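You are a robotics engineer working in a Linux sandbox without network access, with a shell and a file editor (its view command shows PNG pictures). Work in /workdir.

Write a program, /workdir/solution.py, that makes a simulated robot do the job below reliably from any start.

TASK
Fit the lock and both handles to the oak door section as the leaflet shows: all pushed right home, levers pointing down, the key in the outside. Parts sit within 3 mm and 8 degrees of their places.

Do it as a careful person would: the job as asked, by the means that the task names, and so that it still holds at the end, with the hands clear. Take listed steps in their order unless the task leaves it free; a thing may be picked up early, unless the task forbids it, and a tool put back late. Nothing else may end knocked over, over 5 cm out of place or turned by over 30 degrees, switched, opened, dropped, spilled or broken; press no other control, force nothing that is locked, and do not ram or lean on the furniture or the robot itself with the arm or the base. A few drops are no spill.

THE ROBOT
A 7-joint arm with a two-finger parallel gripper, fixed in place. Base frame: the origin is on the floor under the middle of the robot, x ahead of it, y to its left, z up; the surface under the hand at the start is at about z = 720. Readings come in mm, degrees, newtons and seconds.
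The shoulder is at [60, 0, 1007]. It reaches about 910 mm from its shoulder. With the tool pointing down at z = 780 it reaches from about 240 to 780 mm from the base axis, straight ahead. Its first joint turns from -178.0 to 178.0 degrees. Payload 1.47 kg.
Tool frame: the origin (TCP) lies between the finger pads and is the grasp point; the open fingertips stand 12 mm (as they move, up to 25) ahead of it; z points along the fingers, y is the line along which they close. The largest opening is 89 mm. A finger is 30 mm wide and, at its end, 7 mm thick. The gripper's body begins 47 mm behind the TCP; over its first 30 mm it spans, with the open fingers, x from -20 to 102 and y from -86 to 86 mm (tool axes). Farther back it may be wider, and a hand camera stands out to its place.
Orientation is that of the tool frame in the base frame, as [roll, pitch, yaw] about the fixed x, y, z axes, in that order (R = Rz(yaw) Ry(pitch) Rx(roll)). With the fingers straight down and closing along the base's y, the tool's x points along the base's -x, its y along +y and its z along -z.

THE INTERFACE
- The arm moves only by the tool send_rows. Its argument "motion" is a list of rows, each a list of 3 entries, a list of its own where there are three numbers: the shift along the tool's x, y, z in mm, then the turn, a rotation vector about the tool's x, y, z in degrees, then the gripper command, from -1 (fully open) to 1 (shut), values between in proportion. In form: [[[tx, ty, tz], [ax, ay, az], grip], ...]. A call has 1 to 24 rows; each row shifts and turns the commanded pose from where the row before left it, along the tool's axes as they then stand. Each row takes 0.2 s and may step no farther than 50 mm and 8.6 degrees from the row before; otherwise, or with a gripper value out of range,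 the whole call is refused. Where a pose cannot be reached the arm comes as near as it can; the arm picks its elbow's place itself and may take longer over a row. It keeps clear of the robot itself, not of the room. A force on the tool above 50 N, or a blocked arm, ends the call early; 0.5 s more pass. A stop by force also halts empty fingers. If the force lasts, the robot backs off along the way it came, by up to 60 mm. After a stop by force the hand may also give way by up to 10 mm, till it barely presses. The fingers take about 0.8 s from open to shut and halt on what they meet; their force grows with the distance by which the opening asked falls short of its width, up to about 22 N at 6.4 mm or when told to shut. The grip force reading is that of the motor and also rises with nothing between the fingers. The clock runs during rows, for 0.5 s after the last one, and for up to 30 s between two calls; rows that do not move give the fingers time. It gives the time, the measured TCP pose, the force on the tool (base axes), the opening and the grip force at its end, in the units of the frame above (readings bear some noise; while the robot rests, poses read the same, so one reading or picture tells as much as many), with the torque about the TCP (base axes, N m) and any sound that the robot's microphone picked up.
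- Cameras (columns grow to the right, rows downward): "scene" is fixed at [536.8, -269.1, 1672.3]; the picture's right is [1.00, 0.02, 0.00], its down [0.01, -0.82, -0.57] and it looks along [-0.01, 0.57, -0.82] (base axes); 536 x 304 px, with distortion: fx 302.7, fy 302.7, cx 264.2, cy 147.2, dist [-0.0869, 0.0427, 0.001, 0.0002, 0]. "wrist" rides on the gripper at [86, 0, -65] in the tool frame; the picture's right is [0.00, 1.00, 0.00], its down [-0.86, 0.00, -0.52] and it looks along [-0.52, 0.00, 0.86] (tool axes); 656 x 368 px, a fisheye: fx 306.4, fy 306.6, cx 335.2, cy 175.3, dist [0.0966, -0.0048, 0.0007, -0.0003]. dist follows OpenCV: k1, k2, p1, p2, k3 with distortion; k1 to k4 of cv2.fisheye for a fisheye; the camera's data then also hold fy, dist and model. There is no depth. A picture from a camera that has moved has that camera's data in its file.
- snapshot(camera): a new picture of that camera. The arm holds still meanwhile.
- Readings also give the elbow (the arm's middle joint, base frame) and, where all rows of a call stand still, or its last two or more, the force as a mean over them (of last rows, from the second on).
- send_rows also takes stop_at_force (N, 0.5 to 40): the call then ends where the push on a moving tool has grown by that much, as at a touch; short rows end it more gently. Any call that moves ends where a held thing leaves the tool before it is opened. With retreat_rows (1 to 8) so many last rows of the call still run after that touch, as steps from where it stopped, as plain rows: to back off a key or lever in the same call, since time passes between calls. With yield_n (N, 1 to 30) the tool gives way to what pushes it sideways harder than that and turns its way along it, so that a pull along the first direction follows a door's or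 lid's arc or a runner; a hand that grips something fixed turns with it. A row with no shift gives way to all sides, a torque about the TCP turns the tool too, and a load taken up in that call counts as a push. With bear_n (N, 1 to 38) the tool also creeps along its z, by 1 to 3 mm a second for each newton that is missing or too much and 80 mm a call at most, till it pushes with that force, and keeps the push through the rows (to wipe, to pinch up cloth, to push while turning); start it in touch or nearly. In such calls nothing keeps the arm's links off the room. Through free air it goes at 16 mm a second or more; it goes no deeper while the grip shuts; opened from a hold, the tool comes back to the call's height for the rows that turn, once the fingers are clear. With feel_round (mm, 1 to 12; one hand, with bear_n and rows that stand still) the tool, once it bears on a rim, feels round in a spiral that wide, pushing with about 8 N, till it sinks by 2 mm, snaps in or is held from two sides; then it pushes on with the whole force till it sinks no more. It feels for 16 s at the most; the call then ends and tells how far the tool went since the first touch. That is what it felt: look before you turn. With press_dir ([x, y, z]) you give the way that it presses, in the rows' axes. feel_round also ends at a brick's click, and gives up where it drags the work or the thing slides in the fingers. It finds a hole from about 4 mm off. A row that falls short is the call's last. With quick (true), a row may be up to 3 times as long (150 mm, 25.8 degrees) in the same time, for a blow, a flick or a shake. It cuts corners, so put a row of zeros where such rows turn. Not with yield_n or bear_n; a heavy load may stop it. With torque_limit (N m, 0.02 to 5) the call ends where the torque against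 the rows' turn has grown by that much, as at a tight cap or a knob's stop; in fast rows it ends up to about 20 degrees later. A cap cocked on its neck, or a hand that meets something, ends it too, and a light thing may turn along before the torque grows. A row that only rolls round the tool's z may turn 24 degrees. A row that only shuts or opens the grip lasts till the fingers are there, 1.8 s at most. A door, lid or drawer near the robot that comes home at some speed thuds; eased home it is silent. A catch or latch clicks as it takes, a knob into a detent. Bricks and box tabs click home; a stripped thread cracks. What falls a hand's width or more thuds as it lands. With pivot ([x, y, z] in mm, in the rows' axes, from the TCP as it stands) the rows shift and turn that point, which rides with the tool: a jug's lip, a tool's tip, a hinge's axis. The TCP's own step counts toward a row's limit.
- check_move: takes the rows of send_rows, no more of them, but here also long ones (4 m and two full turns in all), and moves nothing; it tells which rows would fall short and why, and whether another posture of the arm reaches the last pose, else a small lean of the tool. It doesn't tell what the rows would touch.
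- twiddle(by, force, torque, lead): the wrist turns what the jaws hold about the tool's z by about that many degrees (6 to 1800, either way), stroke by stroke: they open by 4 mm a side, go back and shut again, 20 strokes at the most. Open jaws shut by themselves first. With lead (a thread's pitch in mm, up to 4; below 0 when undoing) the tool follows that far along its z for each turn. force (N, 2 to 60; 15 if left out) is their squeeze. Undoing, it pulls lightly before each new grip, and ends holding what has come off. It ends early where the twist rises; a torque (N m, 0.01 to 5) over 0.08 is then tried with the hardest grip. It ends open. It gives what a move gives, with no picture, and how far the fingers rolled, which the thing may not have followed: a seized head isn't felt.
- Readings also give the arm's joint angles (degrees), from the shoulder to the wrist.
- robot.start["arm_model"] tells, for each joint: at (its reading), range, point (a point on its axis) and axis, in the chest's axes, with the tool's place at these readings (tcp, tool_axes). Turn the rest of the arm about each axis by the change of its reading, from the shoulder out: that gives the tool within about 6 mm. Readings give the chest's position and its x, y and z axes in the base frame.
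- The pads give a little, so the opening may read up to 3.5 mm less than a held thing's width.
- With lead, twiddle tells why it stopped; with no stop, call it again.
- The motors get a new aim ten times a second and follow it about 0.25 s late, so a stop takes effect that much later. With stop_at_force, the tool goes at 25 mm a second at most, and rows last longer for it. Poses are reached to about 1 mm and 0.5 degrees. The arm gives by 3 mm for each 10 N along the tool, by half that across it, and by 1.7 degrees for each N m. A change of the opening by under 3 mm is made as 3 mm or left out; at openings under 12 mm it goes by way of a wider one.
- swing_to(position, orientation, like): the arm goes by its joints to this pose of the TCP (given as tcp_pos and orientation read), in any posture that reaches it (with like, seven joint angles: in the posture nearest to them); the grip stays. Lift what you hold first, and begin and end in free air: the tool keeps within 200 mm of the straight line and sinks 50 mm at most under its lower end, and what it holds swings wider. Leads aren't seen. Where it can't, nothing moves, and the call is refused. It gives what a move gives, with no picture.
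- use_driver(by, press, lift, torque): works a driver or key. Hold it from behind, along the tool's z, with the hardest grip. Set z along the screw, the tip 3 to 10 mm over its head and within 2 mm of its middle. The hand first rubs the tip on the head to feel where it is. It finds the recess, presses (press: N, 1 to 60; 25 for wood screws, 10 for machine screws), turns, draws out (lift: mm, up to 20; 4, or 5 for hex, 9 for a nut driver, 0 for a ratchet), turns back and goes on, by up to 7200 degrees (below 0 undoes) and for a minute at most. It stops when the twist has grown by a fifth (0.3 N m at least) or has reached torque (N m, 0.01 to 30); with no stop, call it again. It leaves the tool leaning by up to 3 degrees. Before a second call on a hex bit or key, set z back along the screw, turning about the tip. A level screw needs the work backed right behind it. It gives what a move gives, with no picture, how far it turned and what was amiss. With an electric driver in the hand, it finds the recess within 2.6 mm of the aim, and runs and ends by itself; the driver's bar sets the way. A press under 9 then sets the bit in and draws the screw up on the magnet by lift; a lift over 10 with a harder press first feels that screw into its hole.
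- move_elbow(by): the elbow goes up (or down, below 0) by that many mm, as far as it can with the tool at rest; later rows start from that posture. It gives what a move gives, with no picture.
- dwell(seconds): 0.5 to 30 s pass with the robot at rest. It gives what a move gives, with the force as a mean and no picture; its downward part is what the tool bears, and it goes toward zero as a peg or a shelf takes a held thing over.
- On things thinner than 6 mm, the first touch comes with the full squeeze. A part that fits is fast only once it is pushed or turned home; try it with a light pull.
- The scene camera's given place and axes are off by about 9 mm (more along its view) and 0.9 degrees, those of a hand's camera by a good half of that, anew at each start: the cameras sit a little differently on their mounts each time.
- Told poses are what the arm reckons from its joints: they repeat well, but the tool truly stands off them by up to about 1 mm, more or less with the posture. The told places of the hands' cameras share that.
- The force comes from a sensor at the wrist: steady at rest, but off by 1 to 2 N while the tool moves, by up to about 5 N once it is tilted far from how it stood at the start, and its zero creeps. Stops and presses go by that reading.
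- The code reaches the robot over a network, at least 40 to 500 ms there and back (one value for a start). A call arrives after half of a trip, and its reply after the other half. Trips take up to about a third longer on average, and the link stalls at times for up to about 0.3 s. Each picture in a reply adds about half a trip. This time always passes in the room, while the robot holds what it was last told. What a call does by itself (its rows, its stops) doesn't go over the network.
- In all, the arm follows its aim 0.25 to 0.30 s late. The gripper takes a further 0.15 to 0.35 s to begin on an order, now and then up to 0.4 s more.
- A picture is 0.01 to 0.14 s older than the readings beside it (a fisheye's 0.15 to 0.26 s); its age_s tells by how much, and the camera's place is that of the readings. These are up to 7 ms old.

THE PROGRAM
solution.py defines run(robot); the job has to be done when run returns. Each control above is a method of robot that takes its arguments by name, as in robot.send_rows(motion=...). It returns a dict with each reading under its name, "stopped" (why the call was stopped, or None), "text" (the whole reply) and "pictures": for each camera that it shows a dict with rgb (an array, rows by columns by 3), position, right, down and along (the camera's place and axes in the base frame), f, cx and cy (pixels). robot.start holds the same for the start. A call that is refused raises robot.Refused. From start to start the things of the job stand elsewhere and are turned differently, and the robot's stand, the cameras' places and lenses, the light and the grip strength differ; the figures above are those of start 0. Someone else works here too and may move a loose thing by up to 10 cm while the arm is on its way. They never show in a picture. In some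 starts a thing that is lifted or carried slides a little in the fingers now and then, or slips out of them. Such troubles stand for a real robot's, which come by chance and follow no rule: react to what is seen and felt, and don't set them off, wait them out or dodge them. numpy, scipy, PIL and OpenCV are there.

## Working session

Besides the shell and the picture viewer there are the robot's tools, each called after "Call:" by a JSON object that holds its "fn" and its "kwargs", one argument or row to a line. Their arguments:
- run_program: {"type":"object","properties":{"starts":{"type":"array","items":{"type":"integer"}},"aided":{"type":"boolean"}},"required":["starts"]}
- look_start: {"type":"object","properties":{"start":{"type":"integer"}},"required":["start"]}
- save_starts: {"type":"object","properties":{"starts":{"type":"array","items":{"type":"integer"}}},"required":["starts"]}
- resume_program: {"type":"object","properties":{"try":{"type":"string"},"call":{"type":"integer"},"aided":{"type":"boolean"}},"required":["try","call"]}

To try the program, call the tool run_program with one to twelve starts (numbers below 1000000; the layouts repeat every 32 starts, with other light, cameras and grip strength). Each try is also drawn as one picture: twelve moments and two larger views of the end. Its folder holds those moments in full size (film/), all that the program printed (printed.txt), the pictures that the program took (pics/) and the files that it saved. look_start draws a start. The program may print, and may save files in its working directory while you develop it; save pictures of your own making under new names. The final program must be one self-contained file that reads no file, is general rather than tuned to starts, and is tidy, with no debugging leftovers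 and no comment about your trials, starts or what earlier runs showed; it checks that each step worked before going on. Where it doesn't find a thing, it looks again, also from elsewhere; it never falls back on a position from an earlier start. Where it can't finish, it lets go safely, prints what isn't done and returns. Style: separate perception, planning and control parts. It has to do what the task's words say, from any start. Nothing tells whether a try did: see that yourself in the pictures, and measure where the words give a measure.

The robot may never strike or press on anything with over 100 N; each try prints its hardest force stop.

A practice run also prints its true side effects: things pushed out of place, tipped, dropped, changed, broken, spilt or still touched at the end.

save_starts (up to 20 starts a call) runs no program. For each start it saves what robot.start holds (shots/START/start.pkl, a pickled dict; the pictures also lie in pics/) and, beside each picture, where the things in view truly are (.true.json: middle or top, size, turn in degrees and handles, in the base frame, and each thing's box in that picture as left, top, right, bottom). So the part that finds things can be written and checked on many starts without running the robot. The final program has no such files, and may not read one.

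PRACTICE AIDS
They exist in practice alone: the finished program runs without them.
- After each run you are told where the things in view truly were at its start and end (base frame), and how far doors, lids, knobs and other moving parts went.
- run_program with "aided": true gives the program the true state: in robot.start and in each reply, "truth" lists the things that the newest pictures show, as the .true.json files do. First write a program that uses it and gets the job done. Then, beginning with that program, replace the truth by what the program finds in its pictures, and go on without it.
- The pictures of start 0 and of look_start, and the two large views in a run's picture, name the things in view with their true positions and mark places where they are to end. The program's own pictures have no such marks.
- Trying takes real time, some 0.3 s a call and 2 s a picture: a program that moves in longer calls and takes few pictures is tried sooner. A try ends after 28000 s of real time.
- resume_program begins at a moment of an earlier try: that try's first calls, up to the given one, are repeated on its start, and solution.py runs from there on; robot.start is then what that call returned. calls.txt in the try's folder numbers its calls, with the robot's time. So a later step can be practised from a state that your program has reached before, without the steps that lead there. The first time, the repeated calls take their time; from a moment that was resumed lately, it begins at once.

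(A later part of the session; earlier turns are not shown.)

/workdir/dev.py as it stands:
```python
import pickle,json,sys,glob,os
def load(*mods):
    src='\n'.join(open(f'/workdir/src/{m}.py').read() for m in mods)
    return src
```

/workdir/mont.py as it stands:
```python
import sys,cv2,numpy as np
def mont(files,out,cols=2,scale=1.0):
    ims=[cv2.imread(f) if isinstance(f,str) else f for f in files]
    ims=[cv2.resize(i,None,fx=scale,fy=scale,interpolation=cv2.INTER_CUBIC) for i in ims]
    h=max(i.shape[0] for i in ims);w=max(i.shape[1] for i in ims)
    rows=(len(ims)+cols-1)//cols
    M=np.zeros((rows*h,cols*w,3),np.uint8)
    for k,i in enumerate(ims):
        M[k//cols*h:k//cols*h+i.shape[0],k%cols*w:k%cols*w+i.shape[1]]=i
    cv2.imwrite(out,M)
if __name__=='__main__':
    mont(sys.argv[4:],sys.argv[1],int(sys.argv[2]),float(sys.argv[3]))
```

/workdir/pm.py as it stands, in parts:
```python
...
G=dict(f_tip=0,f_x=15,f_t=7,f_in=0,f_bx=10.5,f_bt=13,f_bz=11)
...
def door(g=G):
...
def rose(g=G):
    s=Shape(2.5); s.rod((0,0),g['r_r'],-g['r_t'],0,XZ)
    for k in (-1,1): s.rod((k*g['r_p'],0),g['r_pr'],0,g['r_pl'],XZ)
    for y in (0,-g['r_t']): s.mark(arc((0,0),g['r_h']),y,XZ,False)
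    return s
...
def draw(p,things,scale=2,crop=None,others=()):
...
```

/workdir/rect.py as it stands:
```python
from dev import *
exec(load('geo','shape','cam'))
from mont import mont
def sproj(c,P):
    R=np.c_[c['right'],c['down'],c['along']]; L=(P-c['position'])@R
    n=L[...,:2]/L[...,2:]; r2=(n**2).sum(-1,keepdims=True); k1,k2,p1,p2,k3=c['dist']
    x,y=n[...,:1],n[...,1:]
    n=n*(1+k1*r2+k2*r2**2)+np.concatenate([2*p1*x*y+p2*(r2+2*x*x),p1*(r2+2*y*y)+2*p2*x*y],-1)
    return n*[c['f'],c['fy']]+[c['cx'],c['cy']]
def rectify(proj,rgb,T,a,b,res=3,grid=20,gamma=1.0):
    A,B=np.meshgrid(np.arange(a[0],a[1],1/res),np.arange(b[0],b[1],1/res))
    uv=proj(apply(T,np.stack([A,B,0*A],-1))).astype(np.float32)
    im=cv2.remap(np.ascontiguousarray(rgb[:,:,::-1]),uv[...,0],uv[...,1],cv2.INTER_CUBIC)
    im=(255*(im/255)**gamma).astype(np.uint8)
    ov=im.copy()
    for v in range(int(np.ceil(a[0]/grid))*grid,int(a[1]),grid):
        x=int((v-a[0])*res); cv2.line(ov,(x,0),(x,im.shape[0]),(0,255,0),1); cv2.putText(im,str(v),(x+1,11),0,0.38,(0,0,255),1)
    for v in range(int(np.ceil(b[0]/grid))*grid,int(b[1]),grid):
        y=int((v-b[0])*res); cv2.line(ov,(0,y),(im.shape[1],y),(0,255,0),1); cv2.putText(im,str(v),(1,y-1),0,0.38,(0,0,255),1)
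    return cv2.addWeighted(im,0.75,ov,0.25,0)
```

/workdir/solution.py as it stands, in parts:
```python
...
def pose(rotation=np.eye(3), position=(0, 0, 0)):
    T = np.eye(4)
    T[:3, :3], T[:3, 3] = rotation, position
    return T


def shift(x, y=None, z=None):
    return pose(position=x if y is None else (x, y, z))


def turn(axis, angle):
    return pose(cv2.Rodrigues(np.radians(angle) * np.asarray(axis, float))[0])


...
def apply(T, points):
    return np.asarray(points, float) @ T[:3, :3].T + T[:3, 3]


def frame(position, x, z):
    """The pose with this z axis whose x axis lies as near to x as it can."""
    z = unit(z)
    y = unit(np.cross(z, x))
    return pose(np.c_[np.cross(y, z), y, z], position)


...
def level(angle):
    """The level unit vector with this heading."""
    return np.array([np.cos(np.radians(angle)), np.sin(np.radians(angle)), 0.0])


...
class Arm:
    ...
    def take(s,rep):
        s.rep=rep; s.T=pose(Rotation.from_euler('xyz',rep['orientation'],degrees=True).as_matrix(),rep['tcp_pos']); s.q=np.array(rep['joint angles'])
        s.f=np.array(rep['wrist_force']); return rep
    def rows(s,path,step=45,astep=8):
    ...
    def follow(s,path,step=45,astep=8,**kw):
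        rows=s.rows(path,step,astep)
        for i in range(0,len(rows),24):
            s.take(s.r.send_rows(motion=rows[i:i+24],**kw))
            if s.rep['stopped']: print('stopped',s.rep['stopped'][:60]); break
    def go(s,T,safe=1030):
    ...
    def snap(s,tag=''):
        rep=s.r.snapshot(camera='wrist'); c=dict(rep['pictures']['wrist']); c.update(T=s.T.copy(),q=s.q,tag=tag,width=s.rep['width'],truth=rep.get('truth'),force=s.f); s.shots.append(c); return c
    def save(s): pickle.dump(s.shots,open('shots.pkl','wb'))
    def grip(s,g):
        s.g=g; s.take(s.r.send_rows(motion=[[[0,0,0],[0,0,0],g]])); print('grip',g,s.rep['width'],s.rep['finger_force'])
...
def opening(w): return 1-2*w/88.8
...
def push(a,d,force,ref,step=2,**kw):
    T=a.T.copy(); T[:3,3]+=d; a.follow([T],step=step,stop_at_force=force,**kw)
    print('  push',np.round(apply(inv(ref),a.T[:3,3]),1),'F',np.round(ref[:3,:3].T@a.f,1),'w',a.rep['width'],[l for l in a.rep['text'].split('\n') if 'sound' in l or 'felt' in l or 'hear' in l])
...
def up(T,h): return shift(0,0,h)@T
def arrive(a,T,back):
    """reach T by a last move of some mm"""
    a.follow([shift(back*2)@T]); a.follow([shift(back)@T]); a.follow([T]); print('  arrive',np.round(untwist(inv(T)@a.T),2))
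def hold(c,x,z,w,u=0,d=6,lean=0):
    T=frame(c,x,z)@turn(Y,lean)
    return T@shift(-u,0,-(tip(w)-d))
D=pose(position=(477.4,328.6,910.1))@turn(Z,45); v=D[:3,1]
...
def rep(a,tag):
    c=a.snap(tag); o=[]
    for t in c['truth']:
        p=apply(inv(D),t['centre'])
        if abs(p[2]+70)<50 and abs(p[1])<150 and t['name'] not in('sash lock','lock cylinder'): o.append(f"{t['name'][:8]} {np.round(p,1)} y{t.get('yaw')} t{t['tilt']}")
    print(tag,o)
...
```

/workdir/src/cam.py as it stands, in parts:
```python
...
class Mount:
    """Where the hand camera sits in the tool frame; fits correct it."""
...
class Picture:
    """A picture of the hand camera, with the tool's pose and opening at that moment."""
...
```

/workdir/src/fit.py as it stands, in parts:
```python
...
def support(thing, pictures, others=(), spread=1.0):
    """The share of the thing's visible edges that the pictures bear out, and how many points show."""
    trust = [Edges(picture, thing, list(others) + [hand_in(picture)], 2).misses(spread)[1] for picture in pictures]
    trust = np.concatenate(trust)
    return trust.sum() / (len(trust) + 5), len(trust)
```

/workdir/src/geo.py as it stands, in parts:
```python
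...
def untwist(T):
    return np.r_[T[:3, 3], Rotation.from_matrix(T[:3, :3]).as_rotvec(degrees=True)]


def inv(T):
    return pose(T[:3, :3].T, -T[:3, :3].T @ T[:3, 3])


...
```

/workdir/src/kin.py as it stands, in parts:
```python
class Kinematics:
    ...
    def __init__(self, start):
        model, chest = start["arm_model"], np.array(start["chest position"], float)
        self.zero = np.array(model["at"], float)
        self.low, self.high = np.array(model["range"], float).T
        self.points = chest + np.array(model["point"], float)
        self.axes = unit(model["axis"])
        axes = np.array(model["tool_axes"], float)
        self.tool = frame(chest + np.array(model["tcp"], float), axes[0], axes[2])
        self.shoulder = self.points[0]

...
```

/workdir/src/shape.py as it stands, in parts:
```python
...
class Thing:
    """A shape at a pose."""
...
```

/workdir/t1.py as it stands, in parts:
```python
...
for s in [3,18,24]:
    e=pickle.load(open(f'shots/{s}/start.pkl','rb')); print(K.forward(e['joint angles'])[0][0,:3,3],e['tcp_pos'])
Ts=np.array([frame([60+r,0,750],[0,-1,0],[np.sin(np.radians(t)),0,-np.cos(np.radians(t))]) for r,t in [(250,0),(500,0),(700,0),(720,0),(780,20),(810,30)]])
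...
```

```bash
cd /workdir; cat > src/x7.py <<'E'
def run(robot):
    a=Arm(robot); a.g=opening(66)
    R=pose(position=(387.3,367.2,745))@turn(Z,-72.0)
    g=hold((0,-5,0),-Y,-Z,50,u=-10,d=8)
    a.follow([up(R@g,50)]); arrive(a,R@g,Z*5); a.grip(1); a.snap('rgrasp'); a.follow([up(a.T,60)]); print(a.f); a.snap('rheld')
    H=D@shift(36,-22,-50)
    a.go(H@shift(0,-60,0)@g); arrive(a,H@shift(0,-37,0)@g,-v*4); rep(a,'rbefore')
    push(a,v*20,5,H@shift(g[:3,3])); rep(a,'rmid')
    for k in range(4): push(a,v*5,8,H@shift(g[:3,3]))
    rep(a,'rin'); a.grip(opening(60)); a.follow([shift(-v*45)@a.T]); rep(a,'rrel')
    V=frame((426.4,114.6,729.5),np.cross(level(176),level(-94)),level(-94))
    g=hold((0,-46.5,-36),Z,-X,18,d=3,lean=-15)
    a.grip(opening(34)); a.go(up(V@g,50)); arrive(a,V@g,Z*5); a.grip(1); a.snap('vgrasp'); a.follow([up(a.T,80)]); print(a.f,a.rep['ft_torque']); a.snap('vheld')
    P=pose(position=apply(C,(-105,45,115)))@turn(Z,255)@shift(0,46.5,0)
    a.go(up(P@g,100),safe=980); arrive(a,up(P@g,62),Z*4); print(a.f,a.rep['ft_torque']); c=a.snap('vover'); print([t for t in c['truth'] if 'steel' in t['name']], apply(C,(-105,45,115)))
    for k in range(4): push(a,-Z*16,5,P@shift(g[:3,3]))
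    a.snap('vin')
    a.save()
E
cat src/{geo,kin,xarm,x7}.py > solution.py
```

```text
(no output)
```

Call:
{"fn": "resume_program", "kwargs": {
  "try": "runs/011_start0",
  "call": 115,
  "aided": true
}}

```text
start 0: the program ran to its end; ended at 247 s after 44 calls; force stops 0; side effects: lockset lever out is still touched; picture: runs/012_start0/film.png
truly, at the start (base frame, mm): sash lock middle [322.0, 627.0, 772.0], turned -58.0 degrees; square spindle middle [792.0, 146.0, 747.0], turned -42.0 degrees; lock cylinder middle [750.0, 84.0, 751.0], turned -42.0 degrees; lever rose middle [389.0, 368.0, 745.0], turned -162.0 degrees; keyhole plate middle [364.0, 541.0, 754.0], turned -58.0 degrees; steel lever middle [226.0, 367.0, 730.0], turned 128.0 degrees; lever rose middle [510.0, 235.0, 745.0], turned 64.0 degrees; keyhole plate middle [673.0, 125.0, 754.0], turned -42.0 degrees; steel lever middle [459.0, 165.0, 729.0], turned -4.0 degrees; door key middle [691.0, 36.0, 747.0], turned -42.0 degrees; lock board middle [323.0, 568.0, 752.0], turned -58.0 degrees
truly, at the end (base frame, mm): sash lock middle [477.0, 329.0, 879.0], turned -45.0 degrees; square spindle middle [500.0, 357.0, 860.0], turned 135.0 degrees; lock cylinder middle [452.0, 300.0, 860.0], turned -45.0 degrees; lever rose middle [528.0, 330.0, 857.0], turned -45.0 degrees; keyhole plate middle [364.0, 540.0, 754.0], turned -58.0 degrees; steel lever middle [226.0, 366.0, 730.0], turned 128.0 degrees; lever rose middle [510.0, 235.0, 745.0], turned 64.0 degrees; keyhole plate middle [673.0, 125.0, 754.0], turned -42.0 degrees; steel lever middle [607.0, 28.0, 791.0], turned 165.0 degrees; door key middle [691.0, 36.0, 747.0], turned -42.0 degrees;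 cylinder board middle [694.0, 81.0, 752.0], turned -42.0 degrees; leaflet middle [823.0, 335.0, 853.0], turned -45.0 degrees
  arrive [-0.78 -1.06  1.32 -0.1   0.2  -0.4 ]
grip 1 49.5 22.0
[-0.2 -0.4 -0.7]
go [571. 285. 874.] [1.3 0.6] [ 39.  28. -12.  96.   6.  56.  70.] [29. 27.  0. 96. -0. 57. 74.]
  arrive [ 0.25 -0.35 -0.88  0.4  -0.   -0.3 ]
rbefore ['square s [ 36.1   1.3 -50.1] y136.0 t0', 'lever ro [ 36.1 -56.7 -46.1] y-45.0 t1']
  push [ -0.6 -17.7  -0. ] F [ 0.2 -0.6 -2.3] w 49.5 []
rmid ['square s [ 36.1   4.1 -50.1] y135.0 t2', 'lever ro [ 36.1 -36.9 -46.1] y-45.0 t1']
  push [ -0.1 -13.6   0.2] F [ 0.4 -2.5 -2.9] w 49.5 []
  push [ -0.2 -13.5   0.3] F [ 1.1 -7.4 -2.3] w 49.5 []
  push [ -0.4 -13.3   0.5] F [  3.3 -14.1  -3.4] w 49.5 []
  push [-0.7 -7.9 -0. ] F [  1.2 -13.2  -3.3] w 49.5 []
rin ['square s [ 36.1   4.1 -50.1] y135.0 t1', 'lever ro [ 35.4 -33.4 -47.1] y-45.0 t8']
grip -0.3513513513513513 59.5 0.2
rrel ['square s [ 36.1   4.1 -50.1] y135.0 t2', 'lever ro [ 36.8 -34.8 -53.1] y-45.0 t4']
grip 0.23423423423423417 33.5 0.1
go [475. 142. 800.] [0.8 0.2] [ 30.  10. -15. 138.  32.  32.  82.] [ 15.   9.   0. 138.  29.  31.  84.]
  arrive [ 0.04  0.11 -0.44 -0.03  0.2  -0.1 ]
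grip 1 18.8 21.7
[-0.6  0.1 -1.7] [-0.01, -0.08, -0.04]
go [585.  12. 913.] [0.9 0.6] [   2.   30.  -31.  113.   83.   96. -142.] [ -24.   27.    0.  113.   73.   85. -140.]
  arrive [-0.54  0.31 -0.33  0.1   0.1  -0.  ]
[-0.6 -0.2 -1.3] [-0.02, 0.01, -0.07]
[{'name': 'steel lever', 'centre': [226.0, 366.0, 730.0], 'size': [58.0, 19.0, 124.0], 'yaw': 128.0, 'tilt': 86, 'foot_top_z': [712.0, 749.0]}, {'name': 'steel lever', 'centre': [607.0, 28.0, 853.0], 'size': [58.0, 19.0, 124.0], 'yaw': 165.0, 'tilt': 0, 'foot_top_z': [791.0, 915.0]}] [589.76767064  31.91898119 843.6       ]
  push [ 0.1  0.  46.5] F [ 0.2 -0.6 -1. ] w 18.8 []
  push [ 0.2 -0.4 31.2] F [ 0.5 -0.6 -1.1] w 18.8 []
  push [ 0.9 -0.4 15. ] F [ 0.4 -0.6 -1.1] w 18.8 []
  push [ 0.5  0.  -0.1] F [ 0.4 -0.7  0.1] w 18.8 []
```

```bash
cd /workdir; cat > t8.py <<'E'
from pm import *
exec(load('xarm').split('class Arm')[0]); exec('def hold'+load('xarm').split('def hold')[1])
g0,parts,DT,MT=pickle.load(open('cal1.pkl','rb')); G.update(g0)
S=pickle.load(open('runs/012_start0/shots.pkl','rb'))
m=Mount(MT.copy()); P=[Picture(s,s['T'],s['width'],m) for s in S]
print([(i,s['tag']) for i,s in enumerate(S)])
dr=Thing('door',door(),DT)
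R=pose(position=(387.3,367.2,745))@turn(Z,-72.0)
inh=inv(P[0].tool)@R
ims=[]
for i in (0,1,2,3,4):
    t=Thing('rose',rose(),P[i].tool@inh); T0=t.T.copy()
    fit([t],[P[i]],[dr],give=[3,3,3,3,10,3])
    print(S[i]['tag'],untwist(inv(T0)@t.T).round(2),apply(inv(DT),t.position).round(1),support(t,[P[i]],[dr]))
    ims.append(draw(P[i],[t,dr] if i>1 else [t],3,(190,150,480,368)))
ims.append(draw(P[5],[dr],3,(190,150,480,368)))
mont(ims,'v/a.png',2)
E
python3 t8.py
```

```text
[(0, 'rgrasp'), (1, 'rheld'), (2, 'rbefore'), (3, 'rmid'), (4, 'rin'), (5, 'rrel'), (6, 'vgrasp'), (7, 'vheld'), (8, 'vover'), (9, 'vin')]
rgrasp [ 1.56  2.8  -0.56 -1.94  0.37 -0.25] [ -34.6   88.4 -165.8] (np.float64(0.6637451117933668), 116)
rheld [ 1.59  2.6  -0.31 -2.18 -0.34  0.22] [ -35.7   89.1 -104.9] (np.float64(0.6391189817977271), 115)
rbefore [ 1.51  2.2  -0.08 -0.66  1.35  0.02] [ 36.4 -57.3 -46.4] (np.float64(0.6551279893483114), 116)
rmid [ 1.5   2.47 -0.14 -1.61 -1.01 -0.16] [ 35.5 -37.4 -47.4] (np.float64(0.712434366212411), 116)
rin [ 0.17  2.45 -3.4  -6.79  4.26  0.08] [ 34.3 -27.8 -50.8] (np.float64(0.2672654668564365), 110)
```

View /workdir/v/a.png

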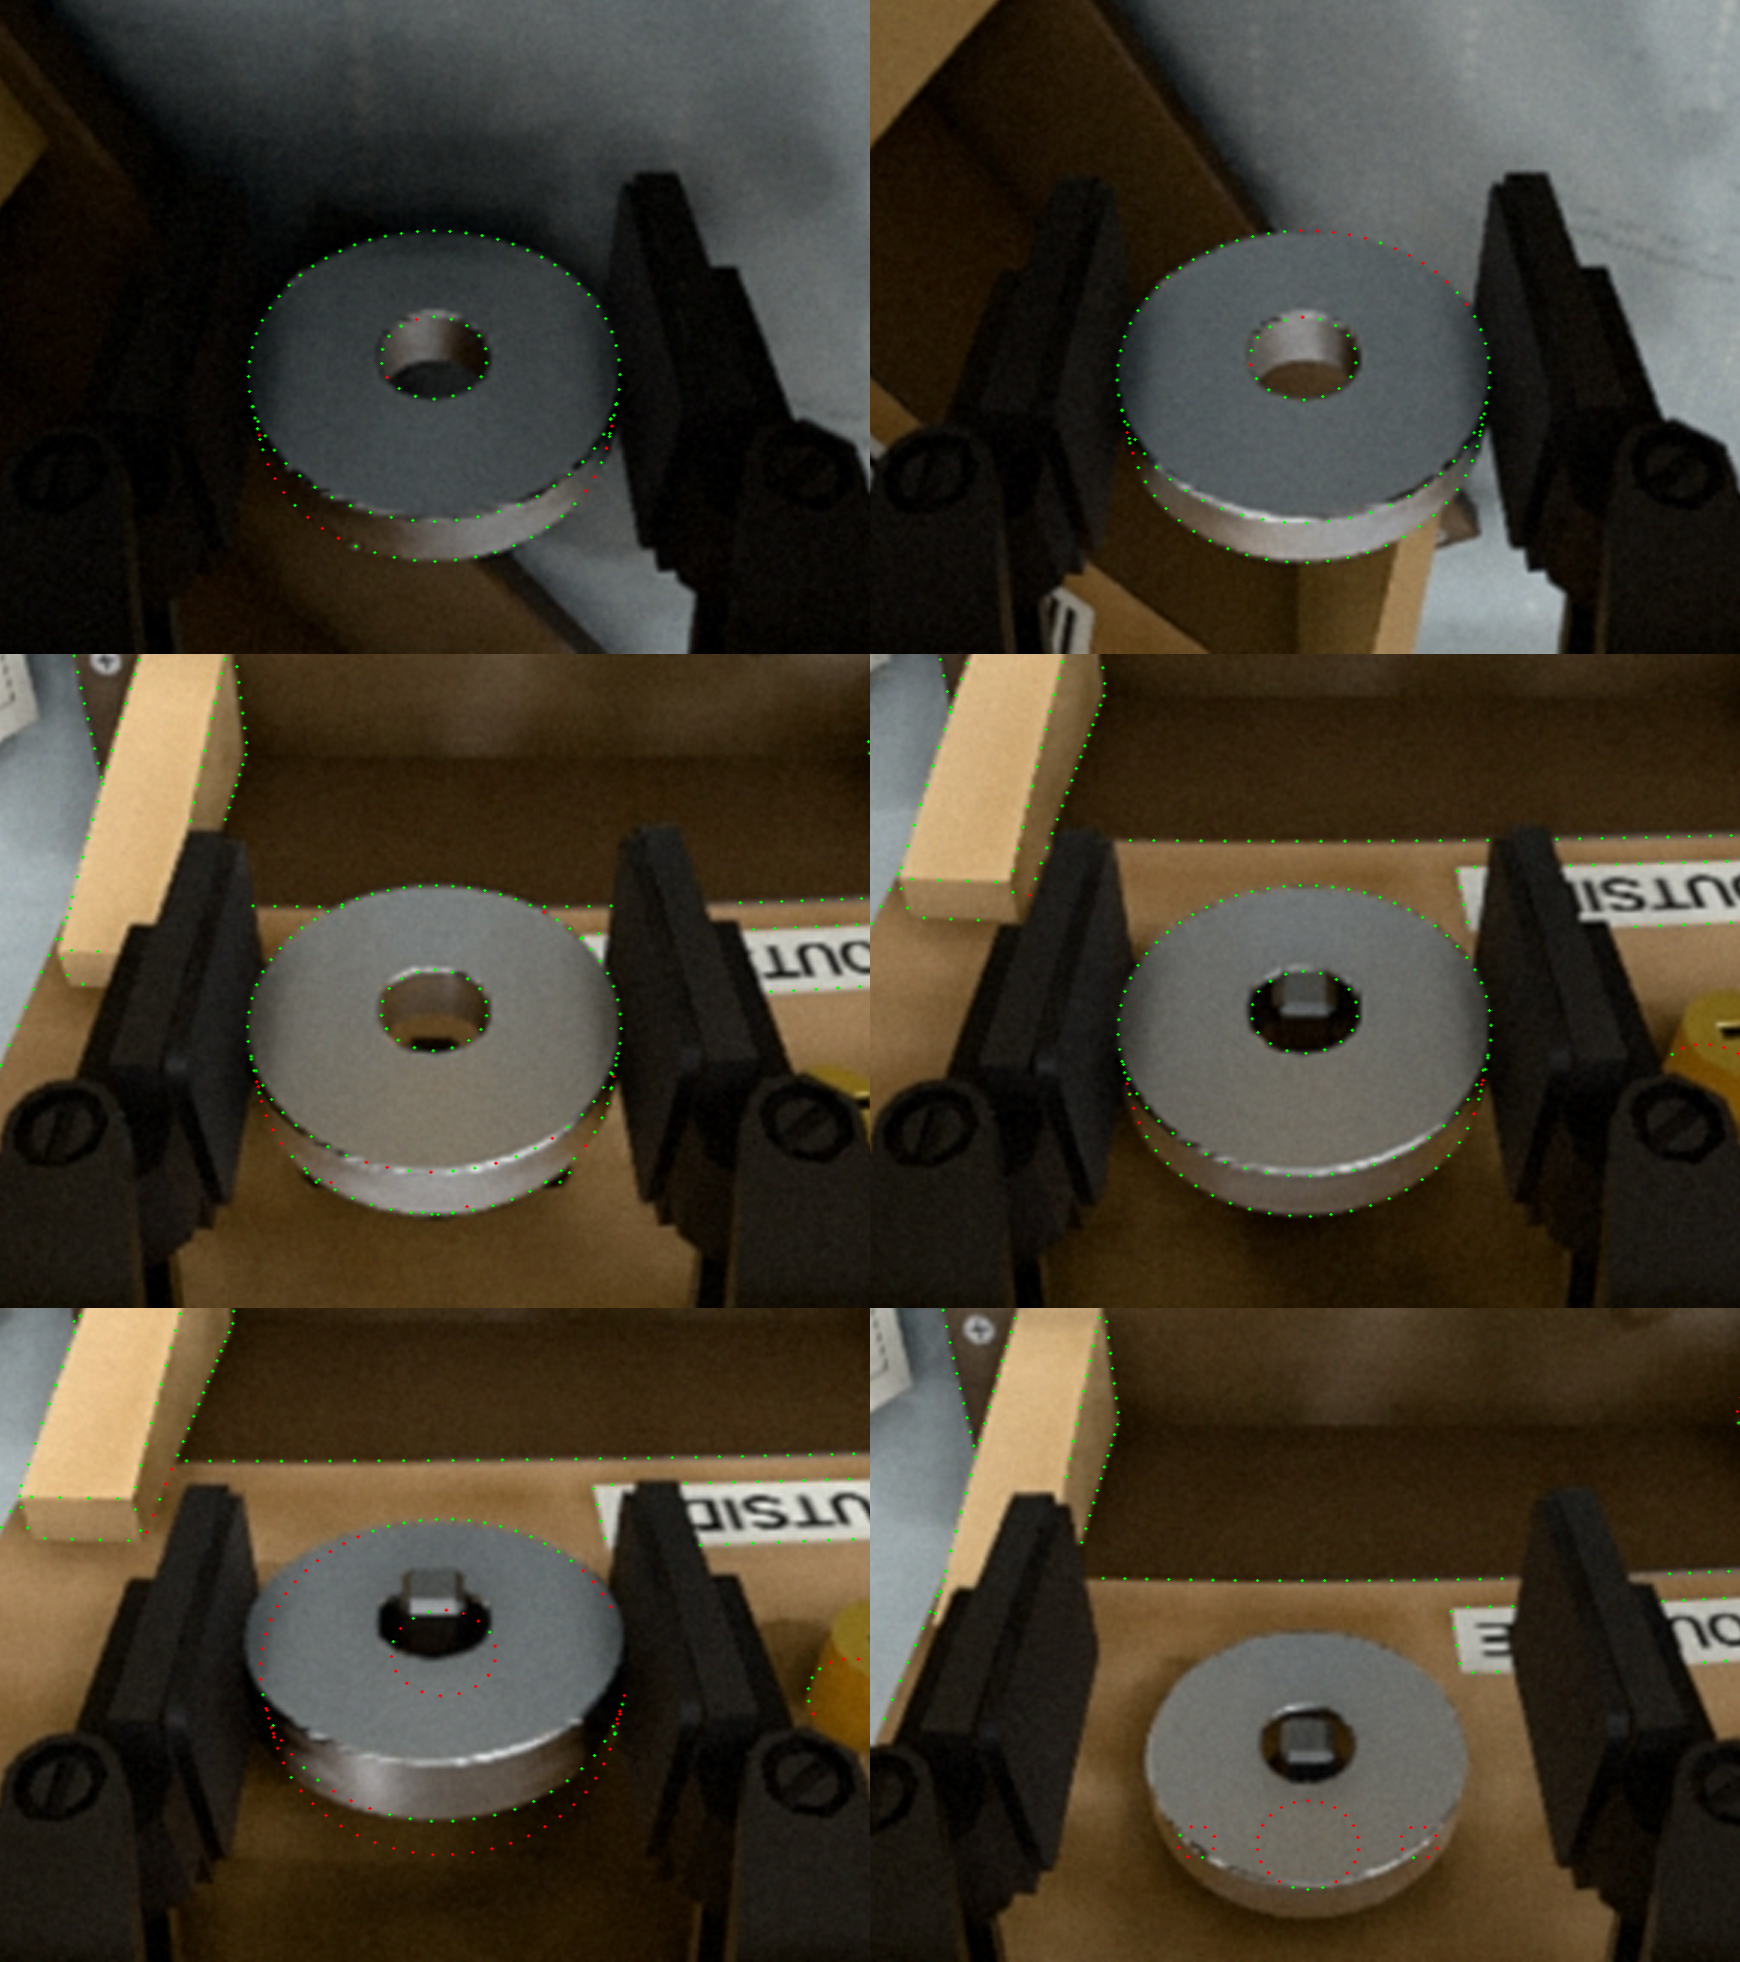

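```bash
cd /workdir; cat >> t8.py <<'E'
g=hold((0,-5,0),-Y,-Z,50,u=-10,d=8)
print(untwist(inv(R@g)@P[0].tool).round(2), (R@g)[:3,3], P[0].tool[:3,3])
H=D@shift(36,-22,-50)
print(untwist(inv(H@shift(0,-37,0)@g)@P[2].tool).round(2))
print(apply(inv(D),(P[2].tool@inh)[:3,3]))
E
python3 t8.py | tail -3; grep -n "" runs/012_start0/calls.txt | sed -n 115,125p; ls runs/012_start0
```

```text
[-0.31 -1.53  3.82 -0.3   0.3   0.  ] [373.03415226 362.56474508 759.62128847] [373.8 361.2 755.8]
[ 0.25 -0.35  0.12  0.4  -0.   -0.3 ]
[ 34.86458559 -59.50405092 -46.2408661 ]
115:115 179.8 s send_rows
116:116 180.9 s send_rows
117:117 181.9 s send_rows
118:118 182.8 s send_rows
119:119 183.8 s send_rows
120:120 185.8 s send_rows
121:121 186.0 s snapshot
122:122 187.3 s send_rows
123:123 187.4 s snapshot
124:124 193.1 s send_rows
125:125 197.3 s send_rows
calls.txt
film
film.png
pics
printed.txt
shots.pkl
solution.py
```

```bash
cd /workdir; cat > src/x8.py <<'E'
def run(robot):
    a=Arm(robot); cmd=a.T.copy(); rng=np.random.default_rng(0)
    def mv(T,step=45,tail=0,tag='',**kw):
        nonlocal cmd
        meas=a.T; a.T=cmd; rows=a.rows([T],step)+[[[0,0,0],[0,0,0],a.g]]*tail; a.take(robot.send_rows(motion=rows,**kw)); cmd=T.copy()
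        print(tag,len(rows),np.round(untwist(inv(cmd)@a.T),2),round(a.rep['clock'],1))
    T0=frame((550,200,1000),level(-45),-Z)
    mv(T0,tag='long'); print(a.rep['text'])
    mv(T0,tag='rest'); 
    for k in range(4):
        T=T0@shift(*rng.uniform(-60,60,3))@turn(Z,rng.uniform(-20,20))
        mv(T,tag='long'); mv(T,tag=' rest')
        for s in (1.5,3,6):
            mv(T@shift(0,0,-s),tag=f'  back{s}'); mv(T,tag=f'  fwd{s}')
        mv(T@shift(10,0,0),tag='  x10');mv(T,step=2,tag='  slow2',stop_at_force=5)
        mv(T@shift(10,0,0),tag='  x10');mv(T,step=1,tag='  slow1',stop_at_force=5)
        a.g=-a.g*0.9; mv(T,tag='  grip')
    print(a.rep['text'])
E
cat src/{geo,kin,xarm,x8}.py > solution.py
```

```text
(no output)
```

Call:
{"fn": "run_program", "kwargs": {
  "starts": [0],
  "aided": true
}}

```text
start 0: the program ran to its end; ended at 71 s after 54 calls; force stops 0; side effects: none; picture: runs/013_start0/film.png
truly, at the start (base frame, mm): sash lock middle [322.0, 627.0, 772.0], turned -58.0 degrees; square spindle middle [792.0, 146.0, 747.0], turned -42.0 degrees; lock cylinder middle [750.0, 84.0, 751.0], turned -42.0 degrees; lever rose middle [389.0, 368.0, 745.0], turned -162.0 degrees; keyhole plate middle [364.0, 541.0, 754.0], turned -58.0 degrees; steel lever middle [226.0, 367.0, 730.0], turned 128.0 degrees; lever rose middle [510.0, 235.0, 745.0], turned 64.0 degrees; keyhole plate middle [673.0, 125.0, 754.0], turned -42.0 degrees; steel lever middle [459.0, 165.0, 729.0], turned -4.0 degrees; door key middle [691.0, 36.0, 747.0], turned -42.0 degrees; lock board middle [323.0, 568.0, 752.0], turned -58.0 degrees
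truly, at the end (base frame, mm): sash lock middle [322.0, 627.0, 772.0], turned -58.0 degrees; square spindle middle [792.0, 146.0, 747.0], turned -42.0 degrees; lock cylinder middle [750.0, 84.0, 751.0], turned -42.0 degrees; steel lever middle [226.0, 367.0, 730.0], turned 128.0 degrees; lever rose middle [510.0, 235.0, 745.0], turned 64.0 degrees; keyhole plate middle [673.0, 125.0, 754.0], turned -42.0 degrees; steel lever middle [459.0, 165.0, 729.0], turned -4.0 degrees; door key middle [691.0, 36.0, 747.0], turned -42.0 degrees; cylinder board middle [694.0, 81.0, 752.0], turned -42.0 degrees; leaflet middle [823.0, 335.0, 853.0], turned -45.0 degrees; lock board middle [323.0, 568.0, 752.0], turned -58.0 degrees
 -3.0000e-01  4.0000e-02  7.3290e+01] 41.2
  fwd1.5 1 [-1.9128e+02 -1.0751e+02  2.6000e+00 -3.0000e-01  4.0000e-02  7.3290e+01] 42.2
  back3 1 [-1.9123e+02 -1.0764e+02  2.4000e+00 -3.0000e-01  4.0000e-02  7.3290e+01] 43.1
  fwd3 1 [-1.9114e+02 -1.0768e+02  2.6000e+00 -3.0000e-01  4.0000e-02  7.3290e+01] 44.0
  back6 1 [-1.9151e+02 -1.0751e+02  1.7000e+00 -3.0000e-01  4.0000e-02  7.3290e+01] 45.0
  fwd6 1 [-1.9142e+02 -1.0756e+02  2.5000e+00 -3.0000e-01  4.0000e-02  7.3290e+01] 45.9
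  x10 1 [-1.9867e+02 -9.7690e+01  2.6000e+00 -2.4000e-01 -4.0000e-02  7.3290e+01] 46.9
  slow2 6 [-1.9109e+02 -1.0804e+02  2.2000e+00 -3.0000e-01  4.0000e-02  7.3290e+01] 48.9
  x10 1 [-1.9902e+02 -9.7970e+01  2.1000e+00 -2.1000e-01  1.1000e-01  7.3290e+01] 49.8
  slow1 11 [-1.9172e+02 -1.0774e+02  2.3000e+00 -3.0000e-01  4.0000e-02  7.3290e+01] 52.7
  grip 1 [-1.9159e+02 -1.0769e+02  2.2000e+00 -3.0000e-01  4.0000e-02  7.3290e+01] 54.7
long 3 [-1.5338e+02  4.3870e+01  2.4400e+00 -1.3000e-01 -3.6000e-01  7.3070e+01] 56.0
 rest 1 [-1.538e+02  4.377e+01  2.340e+00 -1.100e-01 -2.100e-01  7.307e+01] 57.0
  back1.5 1 [-1.5402e+02  4.3790e+01  2.8400e+00 -1.1000e-01 -2.1000e-01  7.3070e+01] 57.9
  fwd1.5 1 [-1.538e+02  4.377e+01  2.440e+00 -1.100e-01 -2.100e-01  7.307e+01] 58.8
  back3 1 [-1.5369e+02  4.3940e+01  2.1400e+00 -1.1000e-01 -2.1000e-01  7.3070e+01] 59.9
  fwd3 1 [-1.538e+02  4.377e+01  2.440e+00 -1.100e-01 -2.100e-01  7.307e+01] 60.8
  back6 1 [-1.5363e+02  4.3670e+01  2.8400e+00 -1.1000e-01 -2.1000e-01  7.3070e+01] 61.7
  fwd6 1 [-1.538e+02  4.377e+01  2.040e+00 -1.100e-01 -2.100e-01  7.307e+01] 62.6
  x10 1 [-1.6035e+02  5.3060e+01  2.0400e+00  4.0000e-02 -2.4000e-01  7.3070e+01] 63.6
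  slow2 5 [-1.5359e+02  4.4110e+01  2.2400e+00 -1.1000e-01 -2.1000e-01  7.3070e+01] 65.3
  x10 1 [-1.609e+02  5.293e+01  2.240e+00 -4.000e-02 -3.000e-01  7.307e+01] 66.2
  slow1 10 [-1.5348e+02  4.3340e+01  2.2400e+00 -1.1000e-01 -2.1000e-01  7.3070e+01] 69.0
  grip 1 [-1.5343e+02  4.3420e+01  2.1400e+00 -1.1000e-01 -2.1000e-01  7.3070e+01] 70.9
clock: 70.9
tcp_pos: [466.8, 253.8, 970.3]
orientation: [179.8, 0.1, -105.1]
wrist_force: [-0.1, -0.1, 0.0]
mean force: [-0.17, -0.08, 0.07]
ft_torque: [0.01, -0.01, -0.01]
width: 73.5
finger_force: 0.1
joint angles: [-20.2, 100.7, 131.0, 106.8, -89.1, 131.9, -171.8]
elbow: [350.0, -64.1, 986.1]
joints allow a turn about the tool's z of: [350.0, 0.0]
chest position: [-0.1, 0.1, 1006.7]
chest axes: [[1.0, 0.0, 0.0], [0.0, 1.0, 0.0], [0.0, 0.0, 1.0]]
```

```bash
cd /workdir; cat $(ls -d runs/* | tail -1)/printed.txt
```

```text
long 17 [-131.95    3.82  -51.8     0.     -0.23   54.2 ] 4.4
clock: 4.4
tcp_pos: [454.0, 290.6, 1051.8]
orientation: [179.9, 0.2, -99.2]
wrist_force: [0.1, -0.2, -0.1]
ft_torque: [0.01, 0.02, -0.01]
width: 88.8
finger_force: 0.0
joint angles: [-12.6, 86.6, 132.7, 93.5, -82.0, 132.0, -175.4]
elbow: [352.1, -26.1, 1060.1]
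out of reach, approached as far as the arm can: row 11 (row 11: joint 7 at its end (1 is at the shoulder); short by 17.0 mm and 7.0 degrees)
joints allow a turn about the tool's z of: [360.0, 0.0]
chest position: [-0.1, 0.1, 1006.7]
chest axes: [[1.0, -0.0001, 0.0], [0.0001, 1.0, 0.0], [0.0, 0.0, 1.0]]
rest 1 [-1.3223e+02  3.8200e+00 -5.2100e+01  9.0000e-02  5.0000e-02  5.4300e+01] 5.3
long 3 [-1.5069e+02 -1.9780e+01  2.2800e+00  6.0000e-02 -9.0000e-02  7.3140e+01] 6.2
 rest 1 [-1.506e+02 -1.960e+01  2.180e+00  9.000e-02  6.000e-02  7.314e+01] 7.1
  back1.5 1 [-1.5074e+02 -1.9430e+01  2.4800e+00  9.0000e-02  6.0000e-02  7.3140e+01] 8.1
  fwd1.5 1 [-1.5051e+02 -1.9650e+01  2.1800e+00  9.0000e-02  6.0000e-02  7.3140e+01] 9.0
  back3 1 [-150.47  -19.56    1.88   -0.     -0.     73.14] 10.0
  fwd3 1 [-1.502e+02 -1.924e+01  2.280e+00  9.000e-02  6.000e-02  7.314e+01] 10.9
  back6 1 [-149.89  -19.06    2.38   -0.     -0.     73.24] 11.8
  fwd6 1 [-1.5016e+02 -1.9150e+01  1.5800e+00  9.0000e-02  6.0000e-02  7.3140e+01] 12.8
  x10 1 [-1.5723e+02 -9.3500e+00  2.1800e+00  9.0000e-02  6.0000e-02  7.3140e+01] 13.7
  slow2 5 [-1.498e+02 -1.932e+01  1.780e+00  9.000e-02  6.000e-02  7.314e+01] 15.4
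  x10 1 [-1.579e+02 -9.360e+00  2.280e+00  1.500e-01 -2.000e-02  7.314e+01] 16.4
  slow1 10 [-1.4993e+02 -1.9590e+01  1.6800e+00  9.0000e-02  6.0000e-02  7.3140e+01] 19.1
  grip 1 [-1.4984e+02 -1.9410e+01  1.6800e+00  9.0000e-02  6.0000e-02  7.3140e+01] 21.0
long 4 [-2.3458e+02  3.4870e+01  2.2000e+00  9.0000e-02  6.0000e-02  7.3120e+01] 22.7
 rest 1 [-2.347e+02  3.503e+01  2.300e+00  6.000e-02 -9.000e-02  7.312e+01] 23.6
  back1.5 1 [-2.3472e+02  3.4890e+01  2.1000e+00  6.0000e-02 -9.0000e-02  7.3120e+01] 24.6
  fwd1.5 1 [-2.3478e+02  3.4970e+01  2.5000e+00  1.5000e-01 -2.0000e-02  7.3120e+01] 25.5
  back3 1 [-2.3456e+02  3.5010e+01  2.3000e+00  6.0000e-02 -9.0000e-02  7.3120e+01] 26.4
  fwd3 1 [-2.3484e+02  3.5050e+01  2.5000e+00  9.0000e-02  6.0000e-02  7.3120e+01] 27.3
  back6 1 [-2.3464e+02  3.4950e+01  1.7000e+00  1.5000e-01 -2.0000e-02  7.3120e+01] 28.2
  fwd6 1 [-234.92   34.99    2.4     0.      0.     73.12] 29.2
  x10 1 [-2.420e+02  4.462e+01  2.400e+00  1.500e-01 -2.000e-02  7.302e+01] 30.1
  slow2 6 [-2.3452e+02  3.4790e+01  2.5000e+00  9.0000e-02  6.0000e-02  7.3120e+01] 32.0
  x10 1 [-2.4172e+02  4.4580e+01  2.7000e+00  1.5000e-01 -2.0000e-02  7.3120e+01] 33.0
  slow1 11 [-2.3523e+02  3.5260e+01  2.5000e+00  9.0000e-02  6.0000e-02  7.3120e+01] 35.9
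  grip 1 [-234.37   34.4     2.4     0.      0.     73.12] 37.8
long 4 [-1.9114e+02 -1.0768e+02  2.2000e+00 -3.0000e-01  4.0000e-02  7.3190e+01] 39.4
 rest 1 [-1.9123e+02 -1.0764e+02  2.5000e+00 -3.0000e-01  4.0000e-02  7.3290e+01] 40.3
  back1.5 1 [-1.9119e+02 -1.0755e+02  2.0000e+00 -3.0000e-01  4.0000e-02  7.3290e+01] 41.2
  fwd1.5 1 [-1.9128e+02 -1.0751e+02  2.6000e+00 -3.0000e-01  4.0000e-02  7.3290e+01] 42.2
  back3 1 [-1.9123e+02 -1.0764e+02  2.4000e+00 -3.0000e-01  4.0000e-02  7.3290e+01] 43.1
  fwd3 1 [-1.9114e+02 -1.0768e+02  2.6000e+00 -3.0000e-01  4.0000e-02  7.3290e+01] 44.0
  back6 1 [-1.9151e+02 -1.0751e+02  1.7000e+00 -3.0000e-01  4.0000e-02  7.3290e+01] 45.0
  fwd6 1 [-1.9142e+02 -1.0756e+02  2.5000e+00 -3.0000e-01  4.0000e-02  7.3290e+01] 45.9
  x10 1 [-1.9867e+02 -9.7690e+01  2.6000e+00 -2.4000e-01 -4.0000e-02  7.3290e+01] 46.9
  slow2 6 [-1.9109e+02 -1.0804e+02  2.2000e+00 -3.0000e-01  4.0000e-02  7.3290e+01] 48.9
  x10 1 [-1.9902e+02 -9.7970e+01  2.1000e+00 -2.1000e-01  1.1000e-01  7.3290e+01] 49.8
  slow1 11 [-1.9172e+02 -1.0774e+02  2.3000e+00 -3.0000e-01  4.0000e-02  7.3290e+01] 52.7
  grip 1 [-1.9159e+02 -1.0769e+02  2.2000e+00 -3.0000e-01  4.0000e-02  7.3290e+01] 54.7
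long 3 [-1.5338e+02  4.3870e+01  2.4400e+00 -1.3000e-01 -3.6000e-01  7.3070e+01] 56.0
 rest 1 [-1.538e+02  4.377e+01  2.340e+00 -1.100e-01 -2.100e-01  7.307e+01] 57.0
  back1.5 1 [-1.5402e+02  4.3790e+01  2.8400e+00 -1.1000e-01 -2.1000e-01  7.3070e+01] 57.9
  fwd1.5 1 [-1.538e+02  4.377e+01  2.440e+00 -1.100e-01 -2.100e-01  7.307e+01] 58.8
  back3 1 [-1.5369e+02  4.3940e+01  2.1400e+00 -1.1000e-01 -2.1000e-01  7.3070e+01] 59.9
  fwd3 1 [-1.538e+02  4.377e+01  2.440e+00 -1.100e-01 -2.100e-01  7.307e+01] 60.8
  back6 1 [-1.5363e+02  4.3670e+01  2.8400e+00 -1.1000e-01 -2.1000e-01  7.3070e+01] 61.7
  fwd6 1 [-1.538e+02  4.377e+01  2.040e+00 -1.100e-01 -2.100e-01  7.307e+01] 62.6
  x10 1 [-1.6035e+02  5.3060e+01  2.0400e+00  4.0000e-02 -2.4000e-01  7.3070e+01] 63.6
  slow2 5 [-1.5359e+02  4.4110e+01  2.2400e+00 -1.1000e-01 -2.1000e-01  7.3070e+01] 65.3
  x10 1 [-1.609e+02  5.293e+01  2.240e+00 -4.000e-02 -3.000e-01  7.307e+01] 66.2
  slow1 10 [-1.5348e+02  4.3340e+01  2.2400e+00 -1.1000e-01 -2.1000e-01  7.3070e+01] 69.0
  grip 1 [-1.5343e+02  4.3420e+01  2.1400e+00 -1.1000e-01 -2.1000e-01  7.3070e+01] 70.9
clock: 70.9
tcp_pos: [466.8, 253.8, 970.3]
orientation: [179.8, 0.1, -105.1]
wrist_force: [-0.1, -0.1, 0.0]
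mean force: [-0.17, -0.08, 0.07]
ft_torque: [0.01, -0.01, -0.01]
width: 73.5
finger_force: 0.1
joint angles: [-20.2, 100.7, 131.0, 106.8, -89.1, 131.9, -171.8]
elbow: [350.0, -64.1, 986.1]
joints allow a turn about the tool's z of: [350.0, 0.0]
chest position: [-0.1, 0.1, 1006.7]
chest axes: [[1.0, 0.0, 0.0], [0.0, 1.0, 0.0], [0.0, 0.0, 1.0]]
```

```bash
cd /workdir; cat > src/x8.py <<'E'
def run(robot):
    np.set_printoptions(suppress=True,linewidth=150)
    a=Arm(robot); cmd=a.T.copy(); rng=np.random.default_rng(0); log={}
    def mv(T,step=45,tail=0,tag='',**kw):
        nonlocal cmd
        a.T=cmd; rows=a.rows([T],step)+[[[0,0,0],[0,0,0],a.g]]*tail; a.take(robot.send_rows(motion=rows,**kw)); cmd=T.copy()
        c=robot.snapshot(camera='wrist')['pictures']['wrist'] if tag in('long','rest') else None
        log.setdefault(tag,[]).append(untwist(inv(cmd)@a.T))
        if c: log.setdefault(tag+'cam',[]).append(untwist(inv(cmd)@pose(np.c_[c['right'],c['down'],c['along']],c['position'])))
    mv(frame((500,300,1050),level(70),-Z),tag='a')
    T0=frame((550,200,1020),level(-25),-Z)
    mv(T0,tag='a')
    for k in range(7):
        T=T0@shift(*rng.uniform(-50,50,3))@turn(Z,rng.uniform(-20,20))
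        mv(T,tag='long'); mv(T,tag='rest')
        for s in (1.5,3,6):
            mv(T@shift(0,0,-s),tag=f'back{s}'); mv(T,tag=f'fwd{s}')
        mv(T@shift(10,0,0),tag='x10');mv(T,step=2,tag='slow2',stop_at_force=5)
        mv(T@shift(10,0,0),tag='x10');mv(T,step=1,tag='slow1',stop_at_force=5)
        a.g=-a.g*0.9; mv(T,tag='grip')
    for k,e in log.items(): print(k.ljust(8),np.mean(e,0).round(2),np.std(e,0).round(2))
    print(np.round(log['long'],2)); print(np.round(log['rest'],2)); print(np.round(log['restcam'],2))
E
cat src/{geo,kin,xarm,x8}.py > solution.py
```

```text
(no output)
```

Call:
{"fn": "run_program", "kwargs": {
  "starts": [0],
  "aided": true
}}

```text
start 0: the program ran to its end; ended at 124 s after 107 calls; force stops 0; side effects: none; picture: runs/014_start0/film.png
truly, at the start (base frame, mm): sash lock middle [322.0, 627.0, 772.0], turned -58.0 degrees; square spindle middle [792.0, 146.0, 747.0], turned -42.0 degrees; lock cylinder middle [750.0, 84.0, 751.0], turned -42.0 degrees; lever rose middle [389.0, 368.0, 745.0], turned -162.0 degrees; keyhole plate middle [364.0, 541.0, 754.0], turned -58.0 degrees; steel lever middle [226.0, 367.0, 730.0], turned 128.0 degrees; lever rose middle [510.0, 235.0, 745.0], turned 64.0 degrees; keyhole plate middle [673.0, 125.0, 754.0], turned -42.0 degrees; steel lever middle [459.0, 165.0, 729.0], turned -4.0 degrees; door key middle [691.0, 36.0, 747.0], turned -42.0 degrees; lock board middle [323.0, 568.0, 752.0], turned -58.0 degrees
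truly, at the end (base frame, mm): sash lock middle [322.0, 627.0, 772.0], turned -58.0 degrees; square spindle middle [792.0, 146.0, 747.0], turned -42.0 degrees; lock cylinder middle [750.0, 84.0, 751.0], turned -42.0 degrees; steel lever middle [226.0, 367.0, 730.0], turned 128.0 degrees; lever rose middle [510.0, 235.0, 745.0], turned 64.0 degrees; keyhole plate middle [673.0, 125.0, 754.0], turned -42.0 degrees; steel lever middle [459.0, 165.0, 729.0], turned -4.0 degrees; door key middle [691.0, 36.0, 747.0], turned -42.0 degrees; cylinder board middle [694.0, 81.0, 752.0], turned -42.0 degrees; leaflet middle [823.0, 335.0, 853.0], turned -45.0 degrees
a        [ 0.24  0.44  0.3   0.   -0.15  0.25] [0.07 0.03 0.2  0.1  0.05 0.05]
long     [-0.07  0.02 -0.1   0.04 -0.01  0.06] [0.18 0.29 0.21 0.09 0.1  0.11]
longcam  [ 85.98   0.02 -64.15 -24.41 -24.45  87.68] [0.36 0.24 0.42 0.09 0.03 0.09]
rest     [-0.31  0.06  0.08  0.06  0.    0.1 ] [0.15 0.14 0.17 0.05 0.08 0.06]
restcam  [ 85.83  -0.05 -64.25 -24.41 -24.45  87.65] [0.24 0.19 0.23 0.06 0.03 0.08]
back1.5  [-0.2   0.01  0.18  0.06  0.    0.1 ] [0.25 0.21 0.35 0.05 0.08 0.06]
fwd1.5   [-0.18 -0.05  0.18  0.06 -0.01  0.08] [0.23 0.26 0.26 0.05 0.06 0.09]
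back3    [-0.22  0.01 -0.12  0.07  0.    0.1 ] [0.2  0.15 0.19 0.05 0.08 0.06]
fwd3     [-0.26 -0.05  0.06  0.06 -0.01  0.08] [0.11 0.15 0.31 0.05 0.06 0.09]
back6    [-0.32  0.08 -0.02  0.07  0.01  0.1 ] [0.28 0.22 0.2  0.05 0.08 0.06]
fwd6     [-0.06 -0.07 -0.04  0.06 -0.01  0.08] [0.21 0.11 0.32 0.05 0.06 0.09]
x10      [-0.06  0.18 -0.15  0.06  0.    0.1 ] [0.36 0.27 0.38 0.05 0.08 0.06]
slow2    [-0.37 -0.09 -0.01  0.06  0.01  0.07] [0.39 0.22 0.29 0.05 0.08 0.1 ]
slow1    [-0.07  0.22  0.2   0.06  0.01  0.07] [0.2  0.27 0.17 0.05 0.08 0.1 ]
grip     [-0.07  0.18  0.    0.06  0.    0.08] [0.2  0.16 0.32 0.05 0.08 0.09]
[[ 0.07  0.17  0.1  -0.1   0.1   0.14]
 [-0.4   0.21 -0.16  0.1  -0.   -0.08]
 [ 0.13  0.01 -0.29 -0.    0.   -0.11]
 [-0.11 -0.52  0.23  0.   -0.1   0.07]
 [ 0.09  0.39 -0.37  0.2   0.1   0.19]
 [-0.2   0.11 -0.26  0.1   0.    0.01]
 [-0.07 -0.26  0.08  0.   -0.2   0.17]]
[[-0.23  0.1   0.3  -0.    0.1   0.14]
 [-0.23  0.1   0.24  0.1   0.    0.02]
 [-0.17 -0.06  0.01 -0.   -0.    0.09]
 [-0.56 -0.22 -0.17  0.1   0.    0.07]
 [-0.12  0.15  0.13  0.1   0.1   0.19]
 [-0.43  0.12 -0.16  0.1  -0.1   0.01]
 [-0.43  0.23  0.18  0.   -0.1   0.17]]
[[ 86.1    0.18 -64.4  -24.38 -24.41  87.76]
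 [ 85.64  -0.19 -63.96 -24.41 -24.43  87.54]
 [ 85.76  -0.21 -64.19 -24.4  -24.44  87.65]
 [ 85.39   0.08 -64.47 -24.37 -24.45  87.64]
 [ 86.14  -0.05 -64.27 -24.34 -24.43  87.74]
 [ 85.87  -0.35 -64.56 -24.42 -24.49  87.55]
 [ 85.91   0.19 -63.92 -24.54 -24.49  87.7 ]]
```

```bash
cd /workdir; cat > t9.py <<'E'
from dev import *
import numpy as np, cv2
col={'sash lock':(0,0,255),'steel lever':(0,160,0),'lever rose':(255,0,0),'lock board':(0,140,200),'cylinder board':(200,140,0),'leaflet':(120,120,120)}
ims=[]
for s in range(32):
    im=np.full((300,260,3),255,np.uint8); seen=[]
    f=lambda p:(int(190-p[1]/5.2),int(230-p[0]/5.2)) 
    st=pickle.load(open(f'shots/{s}/start.pkl','rb'))
    for fn in glob.glob(f'shots/{s}/pics/*.true.json'):
        d=json.load(open(fn)); d=d if isinstance(d,list) else d['things']
        for t in d:
            c=np.array(t['centre']); y=np.radians(t.get('yaw',0)); sz=t['size']
            R=np.array([[np.cos(y),-np.sin(y)],[np.sin(y),np.cos(y)]])
            h=np.array(sz[:2])/2
            if t['name']=='steel lever' and t['tilt']>45: h=np.array([29,62])
            P=np.array([f(c[:2]+R@(h*k)) for k in ((1,1),(1,-1),(-1,-1),(-1,1))])
            cv2.polylines(im,[P],True,col.get(t['name'],(200,200,200)),1,cv2.LINE_AA)
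    sh=np.array(st['chest position'])+st['arm_model']['point'][0]
    cv2.circle(im,f(sh),12,(0,0,0),1); cv2.circle(im,f(sh),int(720/5.2),(220,220,220),1); cv2.circle(im,f(st['tcp_pos']),3,(255,0,255),-1)
    cv2.putText(im,f"{s} {sh.round().astype(int).tolist()}",(3,292),0,0.45,(0,0,0),1); ims.append(im[20:])
from mont import mont
mont(ims,'v/a.png',8)
E
python3 t9.py
```

```text
(no output)
```

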